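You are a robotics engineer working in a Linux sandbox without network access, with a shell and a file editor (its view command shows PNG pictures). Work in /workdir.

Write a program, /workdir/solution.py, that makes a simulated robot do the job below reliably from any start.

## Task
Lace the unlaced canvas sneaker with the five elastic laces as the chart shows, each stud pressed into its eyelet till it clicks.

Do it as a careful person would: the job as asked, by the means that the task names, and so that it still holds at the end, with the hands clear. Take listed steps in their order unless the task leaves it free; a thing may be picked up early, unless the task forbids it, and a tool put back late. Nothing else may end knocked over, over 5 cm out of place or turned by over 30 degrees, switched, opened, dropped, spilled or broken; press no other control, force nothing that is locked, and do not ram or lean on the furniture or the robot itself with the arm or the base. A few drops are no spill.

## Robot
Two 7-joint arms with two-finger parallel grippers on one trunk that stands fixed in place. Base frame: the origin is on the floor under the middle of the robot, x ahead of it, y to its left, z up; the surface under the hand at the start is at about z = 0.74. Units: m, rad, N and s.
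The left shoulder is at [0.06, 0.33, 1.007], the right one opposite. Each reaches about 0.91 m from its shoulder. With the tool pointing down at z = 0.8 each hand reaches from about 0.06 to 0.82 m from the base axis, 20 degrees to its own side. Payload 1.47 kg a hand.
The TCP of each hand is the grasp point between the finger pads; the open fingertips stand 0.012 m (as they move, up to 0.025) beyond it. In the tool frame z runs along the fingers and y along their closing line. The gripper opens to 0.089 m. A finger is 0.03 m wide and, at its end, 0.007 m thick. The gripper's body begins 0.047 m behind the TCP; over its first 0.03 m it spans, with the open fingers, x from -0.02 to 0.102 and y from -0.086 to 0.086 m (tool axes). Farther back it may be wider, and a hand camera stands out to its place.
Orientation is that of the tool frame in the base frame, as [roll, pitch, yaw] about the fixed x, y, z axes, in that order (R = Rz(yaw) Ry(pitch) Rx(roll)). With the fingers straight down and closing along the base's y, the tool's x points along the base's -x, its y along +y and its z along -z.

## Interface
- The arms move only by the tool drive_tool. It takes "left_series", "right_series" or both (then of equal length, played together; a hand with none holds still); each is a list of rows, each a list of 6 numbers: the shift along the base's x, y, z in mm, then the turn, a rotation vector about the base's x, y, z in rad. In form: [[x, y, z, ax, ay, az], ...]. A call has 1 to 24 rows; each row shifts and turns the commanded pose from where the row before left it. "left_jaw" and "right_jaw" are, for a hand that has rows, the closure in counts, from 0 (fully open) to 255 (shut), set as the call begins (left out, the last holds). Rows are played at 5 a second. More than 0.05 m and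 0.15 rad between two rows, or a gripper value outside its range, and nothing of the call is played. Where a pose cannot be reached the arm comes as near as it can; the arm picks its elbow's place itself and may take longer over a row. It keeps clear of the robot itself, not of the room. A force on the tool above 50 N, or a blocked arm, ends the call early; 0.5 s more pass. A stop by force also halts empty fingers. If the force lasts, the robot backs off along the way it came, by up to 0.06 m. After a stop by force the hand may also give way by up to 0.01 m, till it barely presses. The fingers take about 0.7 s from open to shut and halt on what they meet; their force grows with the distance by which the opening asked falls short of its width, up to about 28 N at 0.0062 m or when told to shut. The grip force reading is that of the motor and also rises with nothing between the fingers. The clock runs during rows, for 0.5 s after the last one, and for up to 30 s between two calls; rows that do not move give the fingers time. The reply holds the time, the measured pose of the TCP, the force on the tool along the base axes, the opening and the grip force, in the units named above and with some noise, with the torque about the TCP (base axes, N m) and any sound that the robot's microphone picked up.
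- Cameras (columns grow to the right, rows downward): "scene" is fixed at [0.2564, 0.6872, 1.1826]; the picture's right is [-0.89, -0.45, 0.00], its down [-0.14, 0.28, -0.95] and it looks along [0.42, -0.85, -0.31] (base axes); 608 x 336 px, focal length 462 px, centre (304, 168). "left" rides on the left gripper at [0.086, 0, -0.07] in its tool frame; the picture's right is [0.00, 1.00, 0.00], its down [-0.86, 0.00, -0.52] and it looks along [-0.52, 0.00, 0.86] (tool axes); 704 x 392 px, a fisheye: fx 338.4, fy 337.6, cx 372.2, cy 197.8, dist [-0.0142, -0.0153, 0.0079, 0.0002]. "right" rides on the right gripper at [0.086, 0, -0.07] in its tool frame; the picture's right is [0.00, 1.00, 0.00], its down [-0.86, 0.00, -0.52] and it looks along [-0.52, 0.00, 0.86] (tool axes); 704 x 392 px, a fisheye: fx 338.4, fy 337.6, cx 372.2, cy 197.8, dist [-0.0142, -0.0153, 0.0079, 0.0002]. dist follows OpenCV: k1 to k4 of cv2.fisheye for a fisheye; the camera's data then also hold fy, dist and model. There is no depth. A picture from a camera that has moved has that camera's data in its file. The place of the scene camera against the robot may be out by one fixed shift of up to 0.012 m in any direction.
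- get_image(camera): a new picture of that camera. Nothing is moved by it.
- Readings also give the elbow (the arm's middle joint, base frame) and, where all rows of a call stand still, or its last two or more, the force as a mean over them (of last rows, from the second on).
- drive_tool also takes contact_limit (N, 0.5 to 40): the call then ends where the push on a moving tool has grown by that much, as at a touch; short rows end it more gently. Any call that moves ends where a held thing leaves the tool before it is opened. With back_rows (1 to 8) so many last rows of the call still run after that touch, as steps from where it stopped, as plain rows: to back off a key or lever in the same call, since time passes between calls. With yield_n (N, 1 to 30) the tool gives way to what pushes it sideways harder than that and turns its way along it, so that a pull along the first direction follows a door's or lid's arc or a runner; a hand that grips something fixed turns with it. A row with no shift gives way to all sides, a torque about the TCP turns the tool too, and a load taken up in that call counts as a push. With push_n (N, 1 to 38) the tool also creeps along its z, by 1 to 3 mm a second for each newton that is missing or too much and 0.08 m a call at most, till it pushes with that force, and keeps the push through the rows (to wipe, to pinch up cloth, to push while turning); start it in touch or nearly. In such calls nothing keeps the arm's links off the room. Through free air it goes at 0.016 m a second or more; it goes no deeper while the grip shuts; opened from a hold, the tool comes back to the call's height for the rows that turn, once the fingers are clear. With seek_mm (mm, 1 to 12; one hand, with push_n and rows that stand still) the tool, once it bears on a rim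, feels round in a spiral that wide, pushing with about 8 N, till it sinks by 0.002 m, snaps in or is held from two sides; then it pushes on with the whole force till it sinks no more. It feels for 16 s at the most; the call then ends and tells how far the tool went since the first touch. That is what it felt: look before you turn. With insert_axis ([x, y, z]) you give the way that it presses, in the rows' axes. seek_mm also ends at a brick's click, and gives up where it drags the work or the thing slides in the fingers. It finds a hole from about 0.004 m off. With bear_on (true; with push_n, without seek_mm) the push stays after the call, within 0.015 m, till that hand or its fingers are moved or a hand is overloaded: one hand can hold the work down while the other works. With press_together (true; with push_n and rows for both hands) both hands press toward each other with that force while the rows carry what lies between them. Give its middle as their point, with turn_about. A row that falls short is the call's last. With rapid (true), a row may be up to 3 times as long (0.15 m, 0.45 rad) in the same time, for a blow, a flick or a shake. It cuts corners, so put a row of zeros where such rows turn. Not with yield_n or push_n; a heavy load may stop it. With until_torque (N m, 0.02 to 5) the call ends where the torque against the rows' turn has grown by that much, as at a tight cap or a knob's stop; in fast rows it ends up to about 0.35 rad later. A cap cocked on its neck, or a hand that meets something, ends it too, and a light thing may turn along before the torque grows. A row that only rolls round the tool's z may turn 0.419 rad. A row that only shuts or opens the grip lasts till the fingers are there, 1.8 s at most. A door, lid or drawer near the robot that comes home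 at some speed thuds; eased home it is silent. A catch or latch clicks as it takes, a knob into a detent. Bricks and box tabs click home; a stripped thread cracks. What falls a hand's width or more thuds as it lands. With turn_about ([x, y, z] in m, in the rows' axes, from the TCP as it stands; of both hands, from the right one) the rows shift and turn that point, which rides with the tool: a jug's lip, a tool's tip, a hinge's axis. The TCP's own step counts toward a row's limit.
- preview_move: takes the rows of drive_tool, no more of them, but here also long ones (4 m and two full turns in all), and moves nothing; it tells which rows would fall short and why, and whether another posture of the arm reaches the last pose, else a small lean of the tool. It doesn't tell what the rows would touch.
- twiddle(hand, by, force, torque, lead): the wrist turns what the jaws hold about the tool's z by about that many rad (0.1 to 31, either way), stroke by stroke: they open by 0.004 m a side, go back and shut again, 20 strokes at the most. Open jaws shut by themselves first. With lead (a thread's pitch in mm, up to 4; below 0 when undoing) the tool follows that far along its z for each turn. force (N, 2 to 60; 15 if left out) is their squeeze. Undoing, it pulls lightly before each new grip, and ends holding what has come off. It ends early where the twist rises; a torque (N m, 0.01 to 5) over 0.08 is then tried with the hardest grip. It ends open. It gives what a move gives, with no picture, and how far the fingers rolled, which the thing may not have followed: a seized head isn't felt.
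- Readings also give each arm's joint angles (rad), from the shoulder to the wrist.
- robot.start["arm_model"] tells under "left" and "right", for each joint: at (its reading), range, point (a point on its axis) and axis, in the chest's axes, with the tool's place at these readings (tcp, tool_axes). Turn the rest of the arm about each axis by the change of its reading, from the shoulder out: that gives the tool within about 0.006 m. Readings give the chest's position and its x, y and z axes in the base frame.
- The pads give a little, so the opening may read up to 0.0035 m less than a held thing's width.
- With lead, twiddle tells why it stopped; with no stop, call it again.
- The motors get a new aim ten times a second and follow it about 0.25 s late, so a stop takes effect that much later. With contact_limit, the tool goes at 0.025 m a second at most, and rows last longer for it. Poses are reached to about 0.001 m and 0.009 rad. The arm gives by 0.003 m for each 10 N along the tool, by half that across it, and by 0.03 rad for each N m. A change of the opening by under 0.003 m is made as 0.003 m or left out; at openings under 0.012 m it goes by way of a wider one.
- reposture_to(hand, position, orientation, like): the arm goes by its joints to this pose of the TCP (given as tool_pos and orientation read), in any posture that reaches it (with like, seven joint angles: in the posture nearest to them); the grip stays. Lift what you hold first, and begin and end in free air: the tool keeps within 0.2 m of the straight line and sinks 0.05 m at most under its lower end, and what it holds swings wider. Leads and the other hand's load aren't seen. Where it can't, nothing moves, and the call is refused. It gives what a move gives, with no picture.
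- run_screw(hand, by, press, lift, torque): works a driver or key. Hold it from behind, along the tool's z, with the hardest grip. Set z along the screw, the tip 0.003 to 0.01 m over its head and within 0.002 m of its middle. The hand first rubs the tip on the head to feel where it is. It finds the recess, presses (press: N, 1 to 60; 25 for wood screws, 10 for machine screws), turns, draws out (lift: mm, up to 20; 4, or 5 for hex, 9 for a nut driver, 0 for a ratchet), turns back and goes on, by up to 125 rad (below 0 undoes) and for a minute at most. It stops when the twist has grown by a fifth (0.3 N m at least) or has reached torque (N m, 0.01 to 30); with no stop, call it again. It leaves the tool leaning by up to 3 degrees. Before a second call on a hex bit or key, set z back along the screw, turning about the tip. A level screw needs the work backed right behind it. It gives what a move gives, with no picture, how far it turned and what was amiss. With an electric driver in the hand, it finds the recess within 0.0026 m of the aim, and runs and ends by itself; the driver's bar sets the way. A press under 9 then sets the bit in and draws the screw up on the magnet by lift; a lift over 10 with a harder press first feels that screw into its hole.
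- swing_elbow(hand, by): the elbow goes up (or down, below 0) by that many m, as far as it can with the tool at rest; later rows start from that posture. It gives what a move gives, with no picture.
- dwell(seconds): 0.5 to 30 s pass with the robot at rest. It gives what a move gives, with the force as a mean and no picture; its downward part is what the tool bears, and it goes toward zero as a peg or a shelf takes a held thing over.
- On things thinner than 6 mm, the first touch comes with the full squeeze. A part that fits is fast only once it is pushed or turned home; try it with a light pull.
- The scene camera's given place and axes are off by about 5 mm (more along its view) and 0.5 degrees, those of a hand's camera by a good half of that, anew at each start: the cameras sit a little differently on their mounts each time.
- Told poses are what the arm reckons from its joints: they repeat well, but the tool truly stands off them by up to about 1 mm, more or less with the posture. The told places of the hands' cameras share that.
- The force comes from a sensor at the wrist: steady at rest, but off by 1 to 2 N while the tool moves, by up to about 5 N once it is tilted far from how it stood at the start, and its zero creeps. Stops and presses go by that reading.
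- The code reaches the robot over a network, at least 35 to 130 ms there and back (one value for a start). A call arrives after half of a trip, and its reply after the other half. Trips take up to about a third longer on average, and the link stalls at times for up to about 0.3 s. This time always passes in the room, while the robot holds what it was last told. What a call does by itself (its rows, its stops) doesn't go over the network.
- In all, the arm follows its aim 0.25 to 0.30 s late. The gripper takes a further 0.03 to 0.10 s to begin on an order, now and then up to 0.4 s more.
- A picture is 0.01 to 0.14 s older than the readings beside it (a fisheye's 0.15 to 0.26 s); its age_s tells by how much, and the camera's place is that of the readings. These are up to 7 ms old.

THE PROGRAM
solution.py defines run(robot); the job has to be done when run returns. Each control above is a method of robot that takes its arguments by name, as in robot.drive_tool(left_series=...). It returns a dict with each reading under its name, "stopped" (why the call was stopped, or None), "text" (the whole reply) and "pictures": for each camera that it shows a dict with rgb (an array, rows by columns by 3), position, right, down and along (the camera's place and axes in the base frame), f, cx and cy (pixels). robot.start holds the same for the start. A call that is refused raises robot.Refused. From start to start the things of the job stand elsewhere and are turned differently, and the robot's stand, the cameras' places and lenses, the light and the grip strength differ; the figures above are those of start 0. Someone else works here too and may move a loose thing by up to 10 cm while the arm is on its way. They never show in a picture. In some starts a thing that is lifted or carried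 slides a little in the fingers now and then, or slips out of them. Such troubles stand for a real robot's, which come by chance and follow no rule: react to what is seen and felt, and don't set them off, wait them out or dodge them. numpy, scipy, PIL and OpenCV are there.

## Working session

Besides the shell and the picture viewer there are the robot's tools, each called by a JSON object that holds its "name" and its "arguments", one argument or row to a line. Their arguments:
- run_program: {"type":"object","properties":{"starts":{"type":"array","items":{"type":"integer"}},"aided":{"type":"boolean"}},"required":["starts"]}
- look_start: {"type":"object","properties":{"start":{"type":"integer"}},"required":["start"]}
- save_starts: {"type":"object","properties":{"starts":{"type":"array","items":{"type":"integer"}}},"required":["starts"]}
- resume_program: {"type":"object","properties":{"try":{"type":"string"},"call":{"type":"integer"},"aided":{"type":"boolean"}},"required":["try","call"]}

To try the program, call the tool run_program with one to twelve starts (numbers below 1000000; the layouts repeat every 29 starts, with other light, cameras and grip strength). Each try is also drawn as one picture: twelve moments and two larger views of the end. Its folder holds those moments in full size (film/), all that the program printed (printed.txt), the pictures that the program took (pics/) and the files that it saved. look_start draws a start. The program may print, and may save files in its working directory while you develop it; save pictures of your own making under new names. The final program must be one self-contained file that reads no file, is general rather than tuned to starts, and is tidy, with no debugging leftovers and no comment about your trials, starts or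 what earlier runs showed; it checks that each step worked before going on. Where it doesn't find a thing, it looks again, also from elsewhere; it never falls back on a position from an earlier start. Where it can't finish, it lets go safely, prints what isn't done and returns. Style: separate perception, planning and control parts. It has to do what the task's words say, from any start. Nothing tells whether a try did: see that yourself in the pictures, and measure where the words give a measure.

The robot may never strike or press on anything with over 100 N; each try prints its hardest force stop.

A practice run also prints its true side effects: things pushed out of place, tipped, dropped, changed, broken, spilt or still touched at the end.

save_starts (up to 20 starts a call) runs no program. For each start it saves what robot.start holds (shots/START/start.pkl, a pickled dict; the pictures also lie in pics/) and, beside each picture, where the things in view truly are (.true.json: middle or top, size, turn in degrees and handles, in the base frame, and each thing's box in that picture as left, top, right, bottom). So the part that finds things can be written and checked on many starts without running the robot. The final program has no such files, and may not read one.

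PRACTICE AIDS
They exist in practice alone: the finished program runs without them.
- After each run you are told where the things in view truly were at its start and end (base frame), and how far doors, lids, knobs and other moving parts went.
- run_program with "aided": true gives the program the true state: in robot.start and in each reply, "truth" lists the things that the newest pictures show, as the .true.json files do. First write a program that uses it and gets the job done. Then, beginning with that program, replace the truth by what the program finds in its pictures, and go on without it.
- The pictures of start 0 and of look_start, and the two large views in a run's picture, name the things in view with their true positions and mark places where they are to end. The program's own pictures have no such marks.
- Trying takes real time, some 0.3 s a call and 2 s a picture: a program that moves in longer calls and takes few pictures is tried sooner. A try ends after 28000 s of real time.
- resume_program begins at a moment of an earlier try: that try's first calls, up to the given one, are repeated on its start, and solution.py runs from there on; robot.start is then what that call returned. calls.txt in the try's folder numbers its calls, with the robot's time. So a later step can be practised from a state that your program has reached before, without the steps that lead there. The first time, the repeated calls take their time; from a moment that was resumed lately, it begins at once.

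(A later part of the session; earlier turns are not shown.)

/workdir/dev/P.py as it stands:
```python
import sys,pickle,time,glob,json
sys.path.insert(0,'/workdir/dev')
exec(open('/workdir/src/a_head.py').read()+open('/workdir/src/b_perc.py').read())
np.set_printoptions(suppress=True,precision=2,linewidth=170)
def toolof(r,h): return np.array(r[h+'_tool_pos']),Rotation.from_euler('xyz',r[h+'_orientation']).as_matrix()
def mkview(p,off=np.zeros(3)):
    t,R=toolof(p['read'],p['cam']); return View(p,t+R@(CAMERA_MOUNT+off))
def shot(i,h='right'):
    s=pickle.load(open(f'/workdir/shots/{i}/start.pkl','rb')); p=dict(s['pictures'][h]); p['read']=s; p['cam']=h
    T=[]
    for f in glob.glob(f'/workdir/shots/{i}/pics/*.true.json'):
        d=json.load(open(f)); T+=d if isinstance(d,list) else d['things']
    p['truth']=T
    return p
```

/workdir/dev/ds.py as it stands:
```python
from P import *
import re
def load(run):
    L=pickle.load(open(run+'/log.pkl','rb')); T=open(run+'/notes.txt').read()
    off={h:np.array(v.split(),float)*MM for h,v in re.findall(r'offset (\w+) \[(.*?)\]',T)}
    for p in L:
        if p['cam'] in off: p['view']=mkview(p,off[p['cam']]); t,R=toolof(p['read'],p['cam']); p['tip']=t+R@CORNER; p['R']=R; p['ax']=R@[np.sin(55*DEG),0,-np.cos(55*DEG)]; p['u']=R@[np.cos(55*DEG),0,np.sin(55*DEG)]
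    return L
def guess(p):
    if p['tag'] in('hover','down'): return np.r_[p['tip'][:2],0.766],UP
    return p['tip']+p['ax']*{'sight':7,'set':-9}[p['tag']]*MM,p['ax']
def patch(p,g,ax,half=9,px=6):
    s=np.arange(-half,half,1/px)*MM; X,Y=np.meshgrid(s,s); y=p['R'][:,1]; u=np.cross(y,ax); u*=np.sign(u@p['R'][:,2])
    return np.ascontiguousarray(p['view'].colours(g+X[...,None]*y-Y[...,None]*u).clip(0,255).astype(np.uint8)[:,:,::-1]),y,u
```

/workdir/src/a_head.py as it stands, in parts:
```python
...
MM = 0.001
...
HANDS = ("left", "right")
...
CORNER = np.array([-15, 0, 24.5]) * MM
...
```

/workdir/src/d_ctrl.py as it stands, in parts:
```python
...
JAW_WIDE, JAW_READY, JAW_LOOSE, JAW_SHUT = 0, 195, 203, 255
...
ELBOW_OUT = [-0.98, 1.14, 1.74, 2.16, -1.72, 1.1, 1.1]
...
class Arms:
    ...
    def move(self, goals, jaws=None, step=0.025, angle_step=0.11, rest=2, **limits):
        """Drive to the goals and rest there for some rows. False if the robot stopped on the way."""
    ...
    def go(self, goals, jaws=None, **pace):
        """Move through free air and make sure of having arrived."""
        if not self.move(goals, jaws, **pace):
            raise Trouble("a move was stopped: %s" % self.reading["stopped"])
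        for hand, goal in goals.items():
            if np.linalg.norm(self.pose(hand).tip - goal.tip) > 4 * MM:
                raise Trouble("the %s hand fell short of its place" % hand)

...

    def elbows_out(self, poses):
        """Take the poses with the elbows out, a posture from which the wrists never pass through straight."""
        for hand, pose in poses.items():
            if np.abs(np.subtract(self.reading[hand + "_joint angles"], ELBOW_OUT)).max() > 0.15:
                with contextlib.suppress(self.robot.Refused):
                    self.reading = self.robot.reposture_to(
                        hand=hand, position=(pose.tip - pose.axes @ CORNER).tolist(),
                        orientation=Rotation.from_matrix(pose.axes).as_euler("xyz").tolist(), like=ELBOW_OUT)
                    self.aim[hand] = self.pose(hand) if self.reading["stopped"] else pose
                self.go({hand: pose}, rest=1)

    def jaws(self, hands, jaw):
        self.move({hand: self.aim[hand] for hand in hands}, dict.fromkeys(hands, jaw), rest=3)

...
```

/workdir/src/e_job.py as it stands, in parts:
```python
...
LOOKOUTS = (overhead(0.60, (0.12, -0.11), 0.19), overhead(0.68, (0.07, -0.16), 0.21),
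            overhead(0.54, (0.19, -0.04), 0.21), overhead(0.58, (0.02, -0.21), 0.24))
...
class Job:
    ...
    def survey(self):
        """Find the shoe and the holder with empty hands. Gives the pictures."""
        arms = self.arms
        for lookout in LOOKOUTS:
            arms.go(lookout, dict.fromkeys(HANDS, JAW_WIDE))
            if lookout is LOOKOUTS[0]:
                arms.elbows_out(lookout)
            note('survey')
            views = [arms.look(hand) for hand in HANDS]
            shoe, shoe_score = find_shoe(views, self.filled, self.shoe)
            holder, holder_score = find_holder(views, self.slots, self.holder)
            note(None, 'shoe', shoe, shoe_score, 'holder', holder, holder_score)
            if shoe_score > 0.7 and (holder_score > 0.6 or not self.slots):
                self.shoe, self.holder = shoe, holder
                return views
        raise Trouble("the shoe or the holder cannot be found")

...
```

```bash
cd /workdir/dev; python3 - <<'E'
from ds import *
for run in ('024_start119','024_start122','023_start109','024_start113'):
    L=load('../runs/'+run); print(run)
    for h,y in (('left',.12),('right',-.11)):
        print('  ',h,*[(p['tip']-[.6,y,.93])/MM for p in L if p['tag']=='survey' and p['cam']==h])
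E
grep -E "rest left|grip err" ../runs/024_start119/notes.txt; sed -n '244,256p' ../runs/024_start119/calls.txt; grep -c reposture ../runs/024*/calls.txt
```

```text
024_start119
   left [ 0.05 -0.24 -0.34] [0.34 0.15 0.76] [0.21 0.97 0.76] [0.32 1.03 1.16] [0.8  1.62 2.56]
   right [ 0.02 -0.1   0.15] [-0.01  0.28 -0.14] [-0.47  0.01 -0.32] [-0.05 -0.1  -0.03] [-0.14 -0.38 -0.25]
024_start122
   left [ 0.17 -0.46  0.26] [ 0.43  0.01 -0.14] [ 0.77 -1.31  0.25] [ 1.11 -0.75 -0.35] [1.24 0.02 0.76] [0.86 0.88 1.35]
   right [-0.21  0.22 -0.05] [0.12 0.13 0.26] [ 0.21 -0.04  0.25] [ 0.43  0.59 -0.23] [ 0.2   0.4  -0.05] [-0.26  0.08 -0.14]
023_start109
   left [-0.09 -0.26 -0.04] [ 0.33 -0.21 -0.25] [-0.79 -0.13 -0.14] [-0.12 -1.    1.17] [-0.4  -0.79  1.47] [-0.93 -0.15  1.16]
   right [ 0.2  -0.21  0.15] [ 0.03 -0.5   0.05] [ 0.33  1.06 -0.33] [ 0.08 -0.04 -0.05] [-0.36 -0.42  0.26] [-0.06 -0.15  0.16]
024_start113
   left [ 0.27 -0.2   0.45] [ 0.08  0.   -0.33] [ 0.29 -0.3  -0.14] [ 0.45 -0.29  0.47] [ 0.31  0.29 -0.34] [0.02 0.03 0.18]
   right [-0.11  0.3  -0.64] [-0.91  0.13 -0.25] [-1.5  -1.04 -0.14] [-0.53 -0.66 -0.46] [-1.13 -0.87 -0.76] [-1.68 -1.21 -0.85]
  22.0 rest left [-1.10 -2.40 0.00] 0.72 tip [0.37 0.00 106.14]
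  26.4 rest left [-1.30 -2.40 0.00] 0.86 tip [0.47 -0.10 21.74]
  28.6 rest left [0.10 -0.20 0.00] 0.90 tip [0.63 -0.16 -0.38]
  32.2 grip err [[-0.18 -0.37 0.59] [0.01 0.05 -0.05]]
 108.6 rest left [-1.00 -3.00 0.00] 0.72 tip [0.73 -0.36 106.40]
 113.0 rest left [-1.20 -2.80 0.00] 0.88 tip [0.03 -0.46 22.70]
 115.1 rest left [-0.10 0.30 0.00] 0.91 tip [0.24 -0.05 0.40]
 115.1 grip err [[0.60 -0.03 0.17] [0.07 -0.32 -0.22]]
 191.2 rest left [-1.20 -0.90 0.00] 0.74 tip [0.61 0.86 107.36]
 195.6 rest left [-1.40 -0.70 0.00] 0.90 tip [0.21 1.06 23.76]
 197.7 rest left [0.10 -0.20 0.00] 0.92 tip [0.71 1.06 1.86]
 201.3 grip err [[-0.09 0.83 -0.07] [0.17 0.09 0.11]]
 279.1 rest left [-1.10 -0.80 0.00] 0.72 tip [0.44 0.91 107.21]
 283.5 rest left [-1.40 -0.90 0.00] 0.90 tip [0.64 0.51 23.71]
 285.6 rest left [0.00 0.10 0.00] 0.92 tip [0.34 1.11 1.71]
 289.3 grip err [[-0.51 -0.04 -0.57] [-0.50 -0.18 -0.04]]
 358.8 rest left [-1.20 -1.30 0.00] 0.77 tip [0.98 1.74 109.00]
 363.2 rest left [-1.30 -1.20 0.00] 0.92 tip [0.80 1.05 24.80]
 365.3 rest left [0.10 0.30 0.00] 0.92 tip [0.78 1.84 2.40]
 367.8 grip err [[0.60 -0.21 -0.19] [-0.11 0.31 0.40]]
244 339.7 s drive_tool
245 339.8 s get_image
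246 341.4 s drive_tool
247 342.9 s drive_tool
248 344.5 s drive_tool
249 346.3 s drive_tool
250 347.6 s drive_tool
251 349.4 s drive_tool
252 350.6 s drive_tool
253 353.8 s drive_tool
254 353.8 s get_image
255 353.9 s get_image
256 358.8 s drive_tool
../runs/024_start111/calls.txt:11
../runs/024_start112/calls.txt:11
../runs/024_start113/calls.txt:6
../runs/024_start114/calls.txt:7
../runs/024_start115/calls.txt:11
../runs/024_start116/calls.txt:12
../runs/024_start117/calls.txt:10
../runs/024_start118/calls.txt:11
../runs/024_start119/calls.txt:5
../runs/024_start120/calls.txt:8
../runs/024_start121/calls.txt:9
../runs/024_start122/calls.txt:7
```

```bash
cd /workdir; grep -E "fit|touch|set (l|r)|standing" runs/024_start118/notes.txt | grep -v pic | cut -c1-120 | sed -n 1,200p | awk '$2!="set" || 1' | tail -52
```

```text
 129.2 fit left (0.6493 -0.0889 18.3) 4 4 held -0.60 0.83 0.0116 5
 129.2 fit right (0.6518 -0.0878 18.2) 6 3 held 0.10 0.75 0.0116 9
 135.3 touch left 11.07 2.38 [-0.50 0.58 -0.05]
 136.9 set left 9.99 6.79 [-0.28 0.59 -0.08] 0
 138.4 set left 8.57 10.77 [-0.26 0.63 -0.09] 0
 144.6 touch right 11.92 2.80 [0.31 0.03 -0.06]
 146.0 set right 11.99 8.55 [0.32 -0.05 -0.07] 0
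 147.5 set right 12.02 12.08 [0.29 0.03 -0.05] 0
 154.1 touch right 12.27 3.97 [-2.03 0.18 0.41]
 155.6 set right 12.31 7.73 [-2.06 0.15 0.41] 0
 157.0 set right 12.27 12.26 [-2.10 0.08 0.41] 0
 163.7 touch right 11.95 3.00 [0.35 -2.57 -0.29]
 165.1 set right 11.60 7.69 [0.04 -2.44 -0.22] 0
 166.6 set right 9.49 10.40 [-0.90 -1.65 0.03] 0
 172.1 standing left [-0.80 0.39 0.02] 0.77
 186.5 standing right [0.49 -0.10 -0.10] 0.72
 231.4 fit left (0.6493 -0.0887 18.1) 4 2 held -0.40 0.87 0.0116 4
 231.4 fit right (0.6510 -0.0881 18.2) 3 3 held -0.60 0.72 0.0116 9
 237.6 touch left 11.00 2.38 [-0.18 0.21 -0.02]
 239.1 set left 9.58 6.36 [-0.18 0.54 -0.08] 0
 240.8 set left 8.21 11.00 [-0.17 0.54 -0.08] 0
 246.8 touch right 11.83 2.78 [-0.12 0.37 0.06]
 248.2 set right 11.49 8.18 [-0.17 -0.09 0.02] 0
 249.7 set right 9.62 9.71 [-0.19 -0.96 -0.05] 0
 255.0 standing left [-0.41 0.49 -0.04] 0.80
 269.7 standing right [0.67 -1.10 -0.22] 0.64
 317.8 fit left (0.6495 -0.0875 18.6) 4 1 held -0.10 0.93 0.0116 5
 317.8 fit right (0.6520 -0.0873 18.1) 4 1 held 0.0000 0.82 0.0116 11
 325.3 touch left 9.33 4.07 [-0.30 0.16 0.00]
 326.8 set left 8.42 6.46 [-0.39 -0.71 0.17] 0
 328.2 set left 7.01 10.21 [-0.61 -0.62 0.18] 0
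 334.2 touch right 12.01 3.29 [0.03 0.68 0.05]
 335.7 set right 12.00 8.11 [0.08 0.51 0.03] 0
 337.1 set right 11.96 11.71 [-0.03 0.45 0.04] 0
 343.8 touch right 10.96 2.56 [-0.80 -1.75 0.00]
 345.2 set right 9.94 6.80 [-1.54 -1.62 0.16] 0
 346.7 set right 8.71 10.88 [-1.25 -1.67 0.10] 0
 352.3 standing left [0.39 0.39 -0.11] 0.79
 365.1 standing right [0.09 -0.40 -0.05] 0.73
 410.7 fit left (0.6491 -0.0888 18.3) 2 0 held -0.30 0.94 0.0112 7
 410.7 fit right (0.6514 -0.0877 18.4) 2 1 held -0.10 0.79 0.0116 11
 418.3 touch left 9.61 4.64 [0.14 0.24 -0.06]
 419.7 set left 8.61 7.43 [-0.15 0.42 -0.06] 0
 421.2 set left 8.02 10.59 [-0.32 0.56 -0.07] 0
 427.2 touch right 12.40 3.64 [-0.46 0.60 0.14]
 428.6 set right 12.45 7.87 [-0.44 0.47 0.13] 0
 430.1 set right 12.38 12.33 [-0.49 0.44 0.13] 0
 436.5 touch right 11.96 3.52 [0.50 -1.19 -0.20]
 437.9 set right 11.97 8.05 [0.45 -1.13 -0.19] 0
 439.4 set right 10.78 10.60 [-0.29 -1.56 -0.08] 0
 444.7 standing left [-0.40 0.30 -0.01] 0.76
 458.9 standing right [0.98 -0.20 -0.21] 0.64
```

```bash
cd /workdir && python3 - <<'E'
def sub(f,a,b):
    s=open(f).read(); assert s.count(a)==1,(f,a,s.count(a)); open(f,'w').write(s.replace(a,b))
d='src/d_ctrl.py'
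s=open(d).read()
i=s.index('    def elbows_out('); j=s.index('    def jaws(')
s=s[:i]+'''    def elbows_out(self, poses):
        """Take the poses with the elbows out, so that the wrists never pass through straight.

        Being absolute, this also clears the small errors that relative rows add up to."""
        for hand, pose in poses.items():
            with contextlib.suppress(self.robot.Refused):
                self.reading = self.robot.reposture_to(
                    hand=hand, position=(pose.tip - pose.axes @ CORNER).tolist(),
                    orientation=Rotation.from_matrix(pose.axes).as_euler("xyz").tolist(), like=ELBOW_OUT)
                self.aim[hand] = self.pose(hand) if self.reading["stopped"] else pose
        self.go(poses, rest=1)

'''+s[j:]
s=s.replace("if np.linalg.norm(self.pose(hand).tip - goal.tip) > 4 * MM:","if np.linalg.norm(self.pose(hand).tip - goal.tip) > 6 * MM:")
open(d,'w').write(s)
sub('src/e_job.py','''            arms.go(lookout, dict.fromkeys(HANDS, JAW_WIDE))
            if lookout is LOOKOUTS[0]:
                arms.elbows_out(lookout)
''','''            arms.move(lookout, dict.fromkeys(HANDS, JAW_WIDE))
            arms.elbows_out(lookout)
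''')
E
./build.sh
```

```text
(no output)
```

{"name": "run_program", "arguments": {
  "starts": [119,123,124,125,126,127,128,129,130,131,132,133]
}}

```text
start 119: the program ran to its end; ended at 446 s after 318 calls; force stops 0; side effects: none; picture: runs/025_start119/film.png
truly, at the start (base frame, m): elastic lace middle [0.664, 0.085, 0.758]; lace stud middle [0.643, 0.103, 0.757], turned -60.0 degrees; lace stud middle [0.669, 0.058, 0.757], turned -60.0 degrees; elastic lace middle [0.694, 0.102, 0.758]; lace stud middle [0.672, 0.12, 0.757], turned -60.0 degrees; lace stud middle [0.698, 0.075, 0.757], turned -60.0 degrees; elastic lace middle [0.723, 0.119, 0.758]; lace stud middle [0.702, 0.137, 0.757], turned -60.0 degrees; lace stud middle [0.728, 0.092, 0.757], turned -60.0 degrees; elastic lace middle [0.753, 0.136, 0.758]; lace stud middle [0.731, 0.154, 0.757], turned -60.0 degrees; lace stud middle [0.757, 0.108, 0.757], turned -60.0 degrees; elastic lace middle [0.782, 0.153, 0.758]; lace stud middle [0.761, 0.17, 0.757], turned -60.0 degrees; lace stud middle [0.787, 0.125, 0.757], turned -60.0 degrees; lace holder middle [0.72, 0.117, 0.748], turned -60.0 degrees
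truly, at the end (base frame, m): elastic lace middle [0.763, -0.156, 0.798]; lace stud middle [0.764, -0.13, 0.8], turned -61.0 degrees; lace stud middle [0.759, -0.181, 0.8], turned -79.0 degrees; elastic lace middle [0.734, -0.153, 0.799]; lace stud middle [0.745, -0.128, 0.803], turned -61.0 degrees; lace stud middle [0.721, -0.177, 0.806], turned -71.0 degrees; elastic lace middle [0.738, -0.151, 0.8]; lace stud middle [0.726, -0.126, 0.806], turned -61.0 degrees; lace stud middle [0.74, -0.179, 0.803], turned -70.0 degrees; lace stud middle [0.706, -0.124, 0.809], turned -61.0 degrees; lace stud middle [0.682, -0.173, 0.812], turned -71.0 degrees; elastic lace middle [0.694, -0.148, 0.807]; lace stud middle [0.687, -0.122, 0.812], turned -51.0 degrees; lace stud middle [0.701, -0.175, 0.809], turned -62.0 degrees; unlaced canvas sneaker middle [0.702, -0.148, 0.781], turned -96.0 degrees; lace holder middle [0.72, 0.117, 0.748], turned -60.0 degrees
All five laces are in, and each stud has clicked.

start 123: the program ran to its end; ended at 435 s after 313 calls; force stops 0; side effects: none; picture: runs/025_start123/film.png
truly, at the start (base frame, m): elastic lace middle [0.572, 0.13, 0.758]; lace stud middle [0.578, 0.157, 0.757], turned -124.0 degrees; lace stud middle [0.549, 0.114, 0.757], turned -124.0 degrees; elastic lace middle [0.6, 0.111, 0.758]; lace stud middle [0.606, 0.138, 0.757], turned -124.0 degrees; lace stud middle [0.577, 0.095, 0.757], turned -124.0 degrees; elastic lace middle [0.628, 0.092, 0.758]; lace stud middle [0.635, 0.119, 0.757], turned -124.0 degrees; lace stud middle [0.605, 0.076, 0.757], turned -124.0 degrees; elastic lace middle [0.656, 0.073, 0.758]; lace stud middle [0.663, 0.1, 0.757], turned -124.0 degrees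; lace stud middle [0.634, 0.057, 0.757], turned -124.0 degrees; lace stud middle [0.691, 0.081, 0.757], turned -124.0 degrees; lace stud middle [0.662, 0.038, 0.757], turned -124.0 degrees; lace holder middle [0.625, 0.094, 0.748], turned -124.0 degrees; unlaced canvas sneaker middle [0.673, -0.114, 0.781], turned -107.0 degrees
truly, at the end (base frame, m): elastic lace middle [0.73, -0.134, 0.798]; lace stud middle [0.736, -0.108, 0.8], turned -135.0 degrees; lace stud middle [0.721, -0.157, 0.8], turned -154.0 degrees; elastic lace middle [0.703, -0.125, 0.799]; lace stud middle [0.718, -0.103, 0.803], turned -136.0 degrees; lace stud middle [0.685, -0.146, 0.806], turned -144.0 degrees; elastic lace middle [0.707, -0.124, 0.8]; lace stud middle [0.7, -0.097, 0.806], turned -125.0 degrees; lace stud middle [0.703, -0.151, 0.804], turned -115.0 degrees; elastic lace middle [0.665, -0.114, 0.805]; lace stud middle [0.681, -0.091, 0.809], turned -76.0 degrees; lace stud middle [0.648, -0.135, 0.812], turned -107.0 degrees; elastic lace middle [0.67, -0.113, 0.806]; lace stud middle [0.663, -0.086, 0.812], turned -96.0 degrees; lace stud middle [0.666, -0.14, 0.809], turned -102.0 degrees; lace holder middle [0.626, 0.094, 0.748], turned -124.0 degrees
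All five laces are in, and each stud has clicked.

start 124: the program ran to its end; ended at 447 s after 319 calls; force stops 0; side effects: none; picture: runs/025_start124/film.png
truly, at the start (base frame, m): elastic lace middle [0.629, 0.119, 0.758]; lace stud middle [0.618, 0.144, 0.757], turned -87.0 degrees; lace stud middle [0.621, 0.092, 0.757], turned -87.0 degrees; elastic lace middle [0.663, 0.121, 0.758]; lace stud middle [0.652, 0.146, 0.757], turned -87.0 degrees; lace stud middle [0.655, 0.094, 0.757], turned -87.0 degrees; elastic lace middle [0.697, 0.123, 0.758]; lace stud middle [0.686, 0.148, 0.757], turned -87.0 degrees; lace stud middle [0.689, 0.096, 0.757], turned -87.0 degrees; elastic lace middle [0.731, 0.125, 0.758]; lace stud middle [0.72, 0.15, 0.757], turned -87.0 degrees; lace stud middle [0.723, 0.098, 0.757], turned -87.0 degrees; elastic lace middle [0.765, 0.127, 0.758]; lace stud middle [0.754, 0.152, 0.757], turned -87.0 degrees; lace stud middle [0.757, 0.1, 0.757], turned -87.0 degrees; unlaced canvas sneaker middle [0.668, -0.056, 0.781], turned -86.0 degrees
truly, at the end (base frame, m): elastic lace middle [0.734, -0.053, 0.794]; lace stud middle [0.725, -0.028, 0.8], turned -38.0 degrees; lace stud middle [0.729, -0.079, 0.8], turned -57.0 degrees; elastic lace middle [0.699, -0.056, 0.799]; lace stud middle [0.706, -0.029, 0.803], turned -48.0 degrees; lace stud middle [0.69, -0.082, 0.806], turned -58.0 degrees; elastic lace middle [0.703, -0.054, 0.8]; lace stud middle [0.686, -0.031, 0.806], turned -48.0 degrees; lace stud middle [0.709, -0.08, 0.803], turned -59.0 degrees; elastic lace middle [0.66, -0.059, 0.805]; lace stud middle [0.667, -0.032, 0.809], turned -48.0 degrees; lace stud middle [0.652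, -0.084, 0.812], turned -58.0 degrees; elastic lace middle [0.664, -0.056, 0.806]; lace stud middle [0.648, -0.033, 0.812], turned -47.0 degrees; lace stud middle [0.671, -0.083, 0.81], turned -68.0 degrees; lace holder middle [0.694, 0.123, 0.748], turned -87.0 degrees
All five laces are in, and each stud has clicked.

start 125: the program ran to its end; ended at 462 s after 328 calls; force stops 0; side effects: none; picture: runs/025_start125/film.png
truly, at the start (base frame, m): elastic lace middle [0.624, 0.104, 0.758]; lace stud middle [0.615, 0.13, 0.757], turned -91.0 degrees; lace stud middle [0.614, 0.078, 0.757], turned -91.0 degrees; elastic lace middle [0.658, 0.103, 0.758]; lace stud middle [0.649, 0.13, 0.757], turned -91.0 degrees; lace stud middle [0.648, 0.078, 0.757], turned -91.0 degrees; elastic lace middle [0.692, 0.103, 0.758]; lace stud middle [0.683, 0.129, 0.757], turned -91.0 degrees; lace stud middle [0.682, 0.077, 0.757], turned -91.0 degrees; elastic lace middle [0.726, 0.103, 0.758]; lace stud middle [0.717, 0.129, 0.757], turned -91.0 degrees; lace stud middle [0.716, 0.077, 0.757], turned -91.0 degrees; elastic lace middle [0.76, 0.102, 0.758]; lace stud middle [0.751, 0.128, 0.757], turned -91.0 degrees; lace stud middle [0.75, 0.076, 0.757], turned -91.0 degrees; unlaced canvas sneaker middle [0.684, -0.093, 0.781], turned -96.0 degrees
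truly, at the end (base frame, m): elastic lace middle [0.744, -0.102, 0.798]; lace stud middle [0.745, -0.075, 0.8], turned -61.0 degrees; lace stud middle [0.74, -0.126, 0.799], turned -108.0 degrees; elastic lace middle [0.715, -0.099, 0.799]; lace stud middle [0.726, -0.073, 0.803], turned -62.0 degrees; lace stud middle [0.702, -0.122, 0.806], turned -72.0 degrees; elastic lace middle [0.72, -0.097, 0.8]; lace stud middle [0.707, -0.071, 0.806], turned -62.0 degrees; lace stud middle [0.721, -0.124, 0.803], turned -72.0 degrees; elastic lace middle [0.676, -0.095, 0.805]; lace stud middle [0.688, -0.069, 0.809], turned -61.0 degrees; lace stud middle [0.663, -0.118, 0.813], turned -82.0 degrees; elastic lace middle [0.676, -0.093, 0.807]; lace stud middle [0.669, -0.067, 0.812], turned -62.0 degrees; lace stud middle [0.682, -0.12, 0.809], turned -93.0 degrees; unlaced canvas sneaker middle [0.683, -0.093, 0.781], turned -96.0 degrees
All five laces are in, and each stud has clicked.

start 126: the program ran to its end; ended at 459 s after 327 calls; force stops 0; side effects: none; picture: runs/025_start126/film.png
truly, at the start (base frame, m): elastic lace middle [0.507, 0.06, 0.758]; lace stud middle [0.493, 0.083, 0.757], turned -78.0 degrees; lace stud middle [0.503, 0.032, 0.757], turned -78.0 degrees; elastic lace middle [0.541, 0.067, 0.758]; lace stud middle [0.526, 0.09, 0.757], turned -78.0 degrees; lace stud middle [0.537, 0.039, 0.757], turned -78.0 degrees; elastic lace middle [0.574, 0.074, 0.758]; lace stud middle [0.559, 0.097, 0.757], turned -78.0 degrees; lace stud middle [0.57, 0.046, 0.757], turned -78.0 degrees; elastic lace middle [0.607, 0.081, 0.758]; lace stud middle [0.592, 0.104, 0.757], turned -78.0 degrees; lace stud middle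 [0.603, 0.053, 0.757], turned -78.0 degrees; elastic lace middle [0.641, 0.088, 0.758]; lace stud middle [0.626, 0.111, 0.757], turned -78.0 degrees; lace stud middle [0.636, 0.06, 0.757], turned -78.0 degrees; lace holder middle [0.571, 0.073, 0.748], turned -78.0 degrees
truly, at the end (base frame, m): elastic lace middle [0.76, -0.133, 0.798]; lace stud middle [0.752, -0.107, 0.8], turned -39.0 degrees; lace stud middle [0.764, -0.157, 0.8], turned -69.0 degrees; elastic lace middle [0.731, -0.139, 0.799]; lace stud middle [0.733, -0.112, 0.803], turned -41.0 degrees; lace stud middle [0.727, -0.166, 0.806], turned -59.0 degrees; elastic lace middle [0.735, -0.136, 0.8]; lace stud middle [0.714, -0.117, 0.806], turned -40.0 degrees; lace stud middle [0.746, -0.162, 0.803], turned -60.0 degrees; elastic lace middle [0.694, -0.15, 0.805]; lace stud middle [0.696, -0.122, 0.809], turned -41.0 degrees; lace stud middle [0.69, -0.176, 0.813], turned -59.0 degrees; elastic lace middle [0.698, -0.146, 0.806]; lace stud middle [0.677, -0.127, 0.812], turned -40.0 degrees; lace stud middle [0.708, -0.171, 0.809], turned -59.0 degrees; lace holder middle [0.571, 0.073, 0.748], turned -78.0 degrees
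All five laces are in, and each stud has clicked.

start 127: the program ran to its end; ended at 456 s after 324 calls; force stops 0; side effects: none; picture: runs/025_start127/film.png
truly, at the start (base frame, m): elastic lace middle [0.656, 0.125, 0.758]; lace stud middle [0.652, 0.152, 0.757], turned -102.0 degrees; lace stud middle [0.641, 0.102, 0.757], turned -102.0 degrees; elastic lace middle [0.689, 0.118, 0.758]; lace stud middle [0.685, 0.145, 0.757], turned -102.0 degrees; lace stud middle [0.674, 0.094, 0.757], turned -102.0 degrees; elastic lace middle [0.722, 0.11, 0.758]; lace stud middle [0.718, 0.138, 0.757], turned -102.0 degrees; lace stud middle [0.707, 0.087, 0.757], turned -102.0 degrees; elastic lace middle [0.755, 0.103, 0.758]; lace stud middle [0.751, 0.131, 0.757], turned -102.0 degrees; lace stud middle [0.74, 0.08, 0.757], turned -102.0 degrees; lace stud middle [0.785, 0.124, 0.757], turned -102.0 degrees; lace stud middle [0.774, 0.073, 0.757], turned -102.0 degrees; lace holder middle [0.719, 0.111, 0.748], turned -102.0 degrees; unlaced canvas sneaker middle [0.689, -0.102, 0.781], turned -116.0 degrees
truly, at the end (base frame, m): elastic lace middle [0.743, -0.131, 0.798]; lace stud middle [0.753, -0.106, 0.799], turned -64.0 degrees; lace stud middle [0.73, -0.152, 0.799], turned -104.0 degrees; elastic lace middle [0.716, -0.118, 0.799]; lace stud middle [0.735, -0.098, 0.803], turned -73.0 degrees; lace stud middle [0.696, -0.135, 0.806], turned -93.0 degrees; elastic lace middle [0.717, -0.118, 0.802]; lace stud middle [0.718, -0.089, 0.806], turned -84.0 degrees; lace stud middle [0.713, -0.144, 0.803], turned -93.0 degrees; elastic lace middle [0.681, -0.101, 0.805]; lace stud middle [0.701, -0.081, 0.809], turned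 -121.0 degrees; lace stud middle [0.661, -0.119, 0.812], turned -123.0 degrees; elastic lace middle [0.686, -0.101, 0.806]; lace stud middle [0.683, -0.073, 0.812], turned -120.0 degrees; lace stud middle [0.678, -0.127, 0.809], turned -153.0 degrees; unlaced canvas sneaker middle [0.688, -0.102, 0.781], turned -116.0 degrees
All five laces are in, and each stud has clicked.

start 128: the program ran to its end; ended at 482 s after 324 calls; force stops 0; side effects: none; picture: runs/025_start128/film.png
truly, at the start (base frame, m): elastic lace middle [0.567, 0.103, 0.758]; lace stud middle [0.561, 0.13, 0.757], turned -97.0 degrees; lace stud middle [0.554, 0.078, 0.757], turned -97.0 degrees; elastic lace middle [0.601, 0.098, 0.758]; lace stud middle [0.595, 0.125, 0.757], turned -97.0 degrees; lace stud middle [0.588, 0.074, 0.757], turned -97.0 degrees; elastic lace middle [0.635, 0.094, 0.758]; lace stud middle [0.622, 0.07, 0.757], turned -97.0 degrees; elastic lace middle [0.669, 0.09, 0.758]; lace stud middle [0.656, 0.065, 0.757], turned -97.0 degrees; elastic lace middle [0.702, 0.086, 0.758]; lace stud middle [0.689, 0.061, 0.757], turned -97.0 degrees; unlaced canvas sneaker middle [0.65, -0.099, 0.781], turned -73.0 degrees
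truly, at the end (base frame, m): elastic lace middle [0.708, -0.083, 0.798]; lace stud middle [0.699, -0.058, 0.8], turned -72.0 degrees; lace stud middle [0.714, -0.107, 0.8], turned -95.0 degrees; elastic lace middle [0.68, -0.091, 0.799]; lace stud middle [0.681, -0.064, 0.803], turned -84.0 degrees; lace stud middle [0.677, -0.118, 0.806], turned -81.0 degrees; elastic lace middle [0.684, -0.088, 0.8]; lace stud middle [0.662, -0.069, 0.806], turned -83.0 degrees; lace stud middle [0.696, -0.112, 0.803], turned -85.0 degrees; elastic lace middle [0.643, -0.102, 0.805]; lace stud middle [0.644, -0.075, 0.81], turned -35.0 degrees; lace stud middle [0.641, -0.129, 0.812], turned -66.0 degrees; elastic lace middle [0.642, -0.101, 0.807]; lace stud middle [0.625, -0.08, 0.813], turned -36.0 degrees; lace stud middle [0.659, -0.124, 0.809], turned -66.0 degrees; unlaced canvas sneaker middle [0.649, -0.099, 0.781], turned -73.0 degrees
All five laces are in, and each stud has clicked.

start 129: the program ran to its end; ended at 449 s after 324 calls; force stops 0; side effects: none; picture: runs/025_start129/film.png
truly, at the start (base frame, m): elastic lace middle [0.629, 0.14, 0.758]; lace stud middle [0.633, 0.167, 0.757], turned -121.0 degrees; lace stud middle [0.607, 0.122, 0.757], turned -121.0 degrees; elastic lace middle [0.658, 0.122, 0.758]; lace stud middle [0.663, 0.15, 0.757], turned -121.0 degrees; lace stud middle [0.636, 0.105, 0.757], turned -121.0 degrees; elastic lace middle [0.687, 0.105, 0.758]; lace stud middle [0.692, 0.132, 0.757], turned -121.0 degrees; lace stud middle [0.665, 0.088, 0.757], turned -121.0 degrees; elastic lace middle [0.716, 0.088, 0.758]; lace stud middle [0.721, 0.115, 0.757], turned -121.0 degrees; lace stud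 middle [0.695, 0.07, 0.757], turned -121.0 degrees; elastic lace middle [0.746, 0.07, 0.758]; lace stud middle [0.75, 0.098, 0.757], turned -121.0 degrees; lace stud middle [0.724, 0.053, 0.757], turned -121.0 degrees; lace holder middle [0.684, 0.107, 0.748], turned -121.0 degrees
truly, at the end (base frame, m): elastic lace middle [0.72, -0.078, 0.798]; lace stud middle [0.722, -0.052, 0.8], turned -122.0 degrees; lace stud middle [0.716, -0.102, 0.8], turned -132.0 degrees; elastic lace middle [0.691, -0.075, 0.799]; lace stud middle [0.702, -0.049, 0.803], turned -111.0 degrees; lace stud middle [0.678, -0.098, 0.807], turned -111.0 degrees; elastic lace middle [0.691, -0.074, 0.801]; lace stud middle [0.683, -0.047, 0.806], turned -111.0 degrees; lace stud middle [0.697, -0.1, 0.803], turned -102.0 degrees; elastic lace middle [0.652, -0.07, 0.805]; lace stud middle [0.664, -0.045, 0.809], turned -81.0 degrees; lace stud middle [0.639, -0.094, 0.812], turned -93.0 degrees; elastic lace middle [0.657, -0.068, 0.806]; lace stud middle [0.645, -0.043, 0.812], turned -81.0 degrees; lace stud middle [0.658, -0.096, 0.809], turned -93.0 degrees; unlaced canvas sneaker middle [0.659, -0.069, 0.781], turned -96.0 degrees
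All five laces are in, and each stud has clicked.

start 130: the program ran to its end; ended at 429 s after 311 calls; force stops 0; side effects: none; picture: runs/025_start130/film.png
truly, at the start (base frame, m): elastic lace middle [0.597, 0.121, 0.758]; lace stud middle [0.587, 0.147, 0.757], turned -89.0 degrees; lace stud middle [0.588, 0.095, 0.757], turned -89.0 degrees; elastic lace middle [0.631, 0.122, 0.758]; lace stud middle [0.621, 0.147, 0.757], turned -89.0 degrees; lace stud middle [0.622, 0.095, 0.757], turned -89.0 degrees; elastic lace middle [0.665, 0.122, 0.758]; lace stud middle [0.655, 0.148, 0.757], turned -89.0 degrees; lace stud middle [0.656, 0.096, 0.757], turned -89.0 degrees; elastic lace middle [0.699, 0.123, 0.758]; lace stud middle [0.689, 0.148, 0.757], turned -89.0 degrees; lace stud middle [0.69, 0.096, 0.757], turned -89.0 degrees; elastic lace middle [0.733, 0.123, 0.758]; lace stud middle [0.723, 0.149, 0.757], turned -89.0 degrees; lace stud middle [0.724, 0.097, 0.757], turned -89.0 degrees; unlaced canvas sneaker middle [0.67, -0.046, 0.781], turned -91.0 degrees
truly, at the end (base frame, m): elastic lace middle [0.731, -0.05, 0.798]; lace stud middle [0.73, -0.023, 0.8], turned -45.0 degrees; lace stud middle [0.729, -0.074, 0.8], turned -63.0 degrees; elastic lace middle [0.702, -0.049, 0.799]; lace stud middle [0.711, -0.023, 0.803], turned -45.0 degrees; lace stud middle [0.691, -0.073, 0.806], turned -56.0 degrees; elastic lace middle [0.702, -0.048, 0.801]; lace stud middle [0.691, -0.022, 0.806], turned -44.0 degrees; lace stud middle [0.71, -0.074, 0.804], turned -55.0 degrees; elastic lace middle [0.663, -0.048, 0.805]; lace stud middle [0.672, -0.022, 0.809], turned -45.0 degrees; lace stud middle [0.652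, -0.073, 0.812], turned -56.0 degrees; elastic lace middle [0.662, -0.048, 0.807]; lace stud middle [0.653, -0.022, 0.812], turned -44.0 degrees; lace stud middle [0.671, -0.073, 0.809], turned -55.0 degrees; lace holder middle [0.662, 0.122, 0.748], turned -89.0 degrees
All five laces are in, and each stud has clicked.

start 131: the program ran to its end; ended at 443 s after 318 calls; force stops 0; side effects: none; picture: runs/025_start131/film.png
truly, at the start (base frame, m): elastic lace middle [0.6, 0.076, 0.758]; lace stud middle [0.592, 0.102, 0.757], turned -94.0 degrees; lace stud middle [0.588, 0.051, 0.757], turned -94.0 degrees; elastic lace middle [0.634, 0.073, 0.758]; lace stud middle [0.626, 0.1, 0.757], turned -94.0 degrees; lace stud middle [0.622, 0.048, 0.757], turned -94.0 degrees; elastic lace middle [0.668, 0.071, 0.758]; lace stud middle [0.66, 0.098, 0.757], turned -94.0 degrees; lace stud middle [0.656, 0.046, 0.757], turned -94.0 degrees; lace stud middle [0.694, 0.095, 0.757], turned -94.0 degrees; lace stud middle [0.69, 0.043, 0.757], turned -94.0 degrees; lace stud middle [0.724, 0.041, 0.757], turned -94.0 degrees; unlaced canvas sneaker middle [0.632, -0.117, 0.781], turned -117.0 degrees; laced canvas sneaker middle [0.74, -0.312, 0.781], turned -94.0 degrees
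truly, at the end (base frame, m): elastic lace middle [0.685, -0.146, 0.798]; lace stud middle [0.696, -0.122, 0.8], turned -74.0 degrees; lace stud middle [0.673, -0.167, 0.8], turned -86.0 degrees; elastic lace middle [0.659, -0.132, 0.799]; lace stud middle [0.678, -0.113, 0.803], turned -76.0 degrees; lace stud middle [0.638, -0.15, 0.806], turned -76.0 degrees; elastic lace middle [0.66, -0.133, 0.801]; lace stud middle [0.661, -0.104, 0.806], turned -75.0 degrees; lace stud middle [0.656, -0.159, 0.803], turned -77.0 degrees; elastic lace middle [0.624, -0.115, 0.805]; lace stud middle [0.644, -0.096, 0.809], turned -76.0 degrees; lace stud middle [0.604, -0.133, 0.812], turned -86.0 degrees; elastic lace middle [0.623, -0.114, 0.808]; lace stud middle [0.627, -0.087, 0.812], turned -105.0 degrees; lace stud middle [0.621, -0.142, 0.809], turned -109.0 degrees; unlaced canvas sneaker middle [0.631, -0.116, 0.781], turned -116.0 degrees
All five laces are in, and each stud has clicked.

start 132: the program ran to its end; ended at 454 s after 320 calls; force stops 0; side effects: none; picture: runs/025_start132/film.png
truly, at the start (base frame, m): elastic lace middle [0.548, 0.03, 0.758]; lace stud middle [0.541, 0.057, 0.757], turned -95.0 degrees; lace stud middle [0.536, 0.005, 0.757], turned -95.0 degrees; elastic lace middle [0.582, 0.027, 0.758]; lace stud middle [0.575, 0.054, 0.757], turned -95.0 degrees; lace stud middle [0.57, 0.002, 0.757], turned -95.0 degrees; elastic lace middle [0.616, 0.024, 0.758]; lace stud middle [0.609, 0.05, 0.757], turned -95.0 degrees; lace stud middle [0.604, -0.001, 0.757], turned -95.0 degrees; elastic lace middle [0.65, 0.02, 0.758]; lace stud middle [0.638, -0.005, 0.757], turned -95.0 degrees; elastic lace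 middle [0.684, 0.017, 0.758]; lace stud middle [0.676, 0.044, 0.757], turned -95.0 degrees; lace stud middle [0.672, -0.008, 0.757], turned -95.0 degrees; unlaced canvas sneaker middle [0.656, -0.129, 0.781], turned -93.0 degrees; lace holder middle [0.613, 0.024, 0.748], turned -95.0 degrees
truly, at the end (base frame, m): elastic lace middle [0.717, -0.135, 0.798]; lace stud middle [0.717, -0.108, 0.801], turned -47.0 degrees; lace stud middle [0.715, -0.16, 0.801], turned -74.0 degrees; elastic lace middle [0.687, -0.133, 0.799]; lace stud middle [0.698, -0.108, 0.803], turned -55.0 degrees; lace stud middle [0.676, -0.158, 0.806], turned -63.0 degrees; elastic lace middle [0.693, -0.131, 0.8]; lace stud middle [0.679, -0.107, 0.806], turned -58.0 degrees; lace stud middle [0.695, -0.159, 0.803], turned -55.0 degrees; elastic lace middle [0.649, -0.131, 0.805]; lace stud middle [0.659, -0.105, 0.81], turned -53.0 degrees; lace stud middle [0.638, -0.156, 0.813], turned -55.0 degrees; elastic lace middle [0.648, -0.13, 0.807]; lace stud middle [0.64, -0.104, 0.812], turned -53.0 degrees; lace stud middle [0.657, -0.157, 0.809], turned -54.0 degrees; unlaced canvas sneaker middle [0.656, -0.129, 0.781], turned -93.0 degrees
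All five laces are in, and each stud has clicked.

start 133: the program ran to its end; ended at 463 s after 324 calls; force stops 0; side effects: none; picture: runs/025_start133/film.png
truly, at the start (base frame, m): elastic lace middle [0.653, 0.067, 0.758]; lace stud middle [0.643, 0.093, 0.757], turned -89.0 degrees; lace stud middle [0.643, 0.041, 0.757], turned -89.0 degrees; elastic lace middle [0.687, 0.068, 0.758]; lace stud middle [0.677, 0.094, 0.757], turned -89.0 degrees; lace stud middle [0.711, 0.094, 0.757], turned -89.0 degrees; elastic lace middle [0.755, 0.069, 0.758]; lace stud middle [0.745, 0.095, 0.757], turned -89.0 degrees; elastic lace middle [0.789, 0.069, 0.758]; lace stud middle [0.779, 0.095, 0.757], turned -89.0 degrees; unlaced canvas sneaker middle [0.674, -0.13, 0.781], turned -112.0 degrees; lace holder middle [0.718, 0.068, 0.748], turned -89.0 degrees; laced canvas sneaker middle [0.74, -0.312, 0.781], turned -94.0 degrees
truly, at the end (base frame, m): elastic lace middle [0.73, -0.154, 0.798]; lace stud middle [0.739, -0.13, 0.8], turned -76.0 degrees; lace stud middle [0.72, -0.177, 0.8], turned -88.0 degrees; elastic lace middle [0.703, -0.143, 0.799]; lace stud middle [0.721, -0.122, 0.803], turned -66.0 degrees; lace stud middle [0.684, -0.163, 0.806], turned -76.0 degrees; elastic lace middle [0.708, -0.143, 0.8]; lace stud middle [0.703, -0.115, 0.806], turned -66.0 degrees; lace stud middle [0.702, -0.17, 0.803], turned -77.0 degrees; elastic lace middle [0.667, -0.129, 0.805]; lace stud middle [0.685, -0.108, 0.809], turned -85.0 degrees; lace stud middle [0.648, -0.148, 0.812], turned -108.0 degrees; elastic lace middle [0.668, -0.129, 0.807]; lace stud middle [0.667, -0.101, 0.812], turned -76.0 degrees; lace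 stud middle [0.666, -0.155, 0.809], turned -107.0 degrees; unlaced canvas sneaker middle [0.674, -0.13, 0.781], turned -112.0 degrees
All five laces are in, and each stud has clicked.
```

```bash
cd /workdir; python3 dev/brief.py 'runs/025*' | cut -c1-230
```

```text
start119 cal 0.71 shoe 0.81 hold 0.83 rest 0.72 stand 0.62 room 11.51 held -0.5..0.5 touch 10 F 17 18 18 14 20 17 14 10 16 11 lm 8.00 drift 2 2 final ['3 0', '10 0']
start123 cal 0.81 shoe 0.94 hold 0.82 rest 0.77 stand 0.70 room 8.44 held -0.2..0.8 touch 10 F 19 12 20 10 17 9 13 13 14 15 lm 8.00 drift 2 2 final ['0 0', '10 0']
start124 cal 0.69 shoe 0.92 hold 0.81 rest 0.79 stand 0.67 room 12.00 held -0.8..0.2 touch 10 F 9- 13 12 22 15 10 18 16 12 11 lm 8.00 drift 2 2 final ['5 0', '6 0']
start125 cal 0.70 shoe 0.94 hold 0.80 rest 0.88 stand 0.67 room 11.35 held -0.6..1.0 touch 10 F 15 20 15 18 9- 13 13 15 20 13 lm 8.00 drift 0 2 final ['1 0', '10 0']
start126 cal 0.70 shoe 0.82 hold 0.70 rest 0.86 stand 0.65 room 12.00 held -0.3..1.3 touch 10 F 15 20 20 10 20 13 20 13 13 17 lm 8.00 drift 2 50 final ['1 0', '8 0']
start127 cal 0.72 shoe 0.89 hold 0.94 rest 0.89 stand 0.59 room 7.60 held -0.3..1.3 touch 10 F 19 15 10 13 13 10 20 17 18 13 lm 8.00 drift 2 0 final ['3 0', '10 0']
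start128 cal 0.79 shoe 0.94 hold 0.83 rest 0.90 stand 0.70 room 9.74 held -0.8..0.8 touch 10 F 15 17 12 19 9- 19 11 9 18 19 lm 8.00 drift 2 2 final ['2 0', '10 0']
start129 cal 0.76 shoe 0.80 hold 0.93 rest 0.85 stand 0.67 room 7.72 held -0.6..0.1 touch 12 F 17 20 10 6- 20 9 15 15 13 15 lm 8.00 drift 2 2 final ['2 0', '10 0']
start130 cal 0.77 shoe 0.77 hold 0.84 rest 0.81 stand 0.70 room 11.51 held -0.8..0.8 touch 10 F 10 13 13 18 15 14 12 13 10 15 lm 8.00 drift 2 2 final ['5 0', '8 0']
start131 cal 0.71 shoe 0.95 hold 0.92 rest 0.76 stand 0.57 room 8.90 held -0.8..0.6 touch 10 F 21 15 14 15 10 12 15 12 9 19 lm 8.00 drift 0 2 final ['0 0', '10 0']
start132 cal 0.64 shoe 0.91 hold 0.78 rest 0.79 stand 0.62 room 11.31 held -0.9..0.6 touch 10 F 14 6- 6- 11 17 20 10 18 7 17 17 lm 8.00 drift 2 2 final ['3 0', '10 0']
start133 cal 0.81 shoe 0.88 hold 0.76 rest 0.77 stand 0.55 room 10.29 held -0.4..0.5 touch 10 F 20 17 10 21 17 9- 21 15 10 9 lm 8.00 drift 2 2 final ['3 0', '10 0']
```

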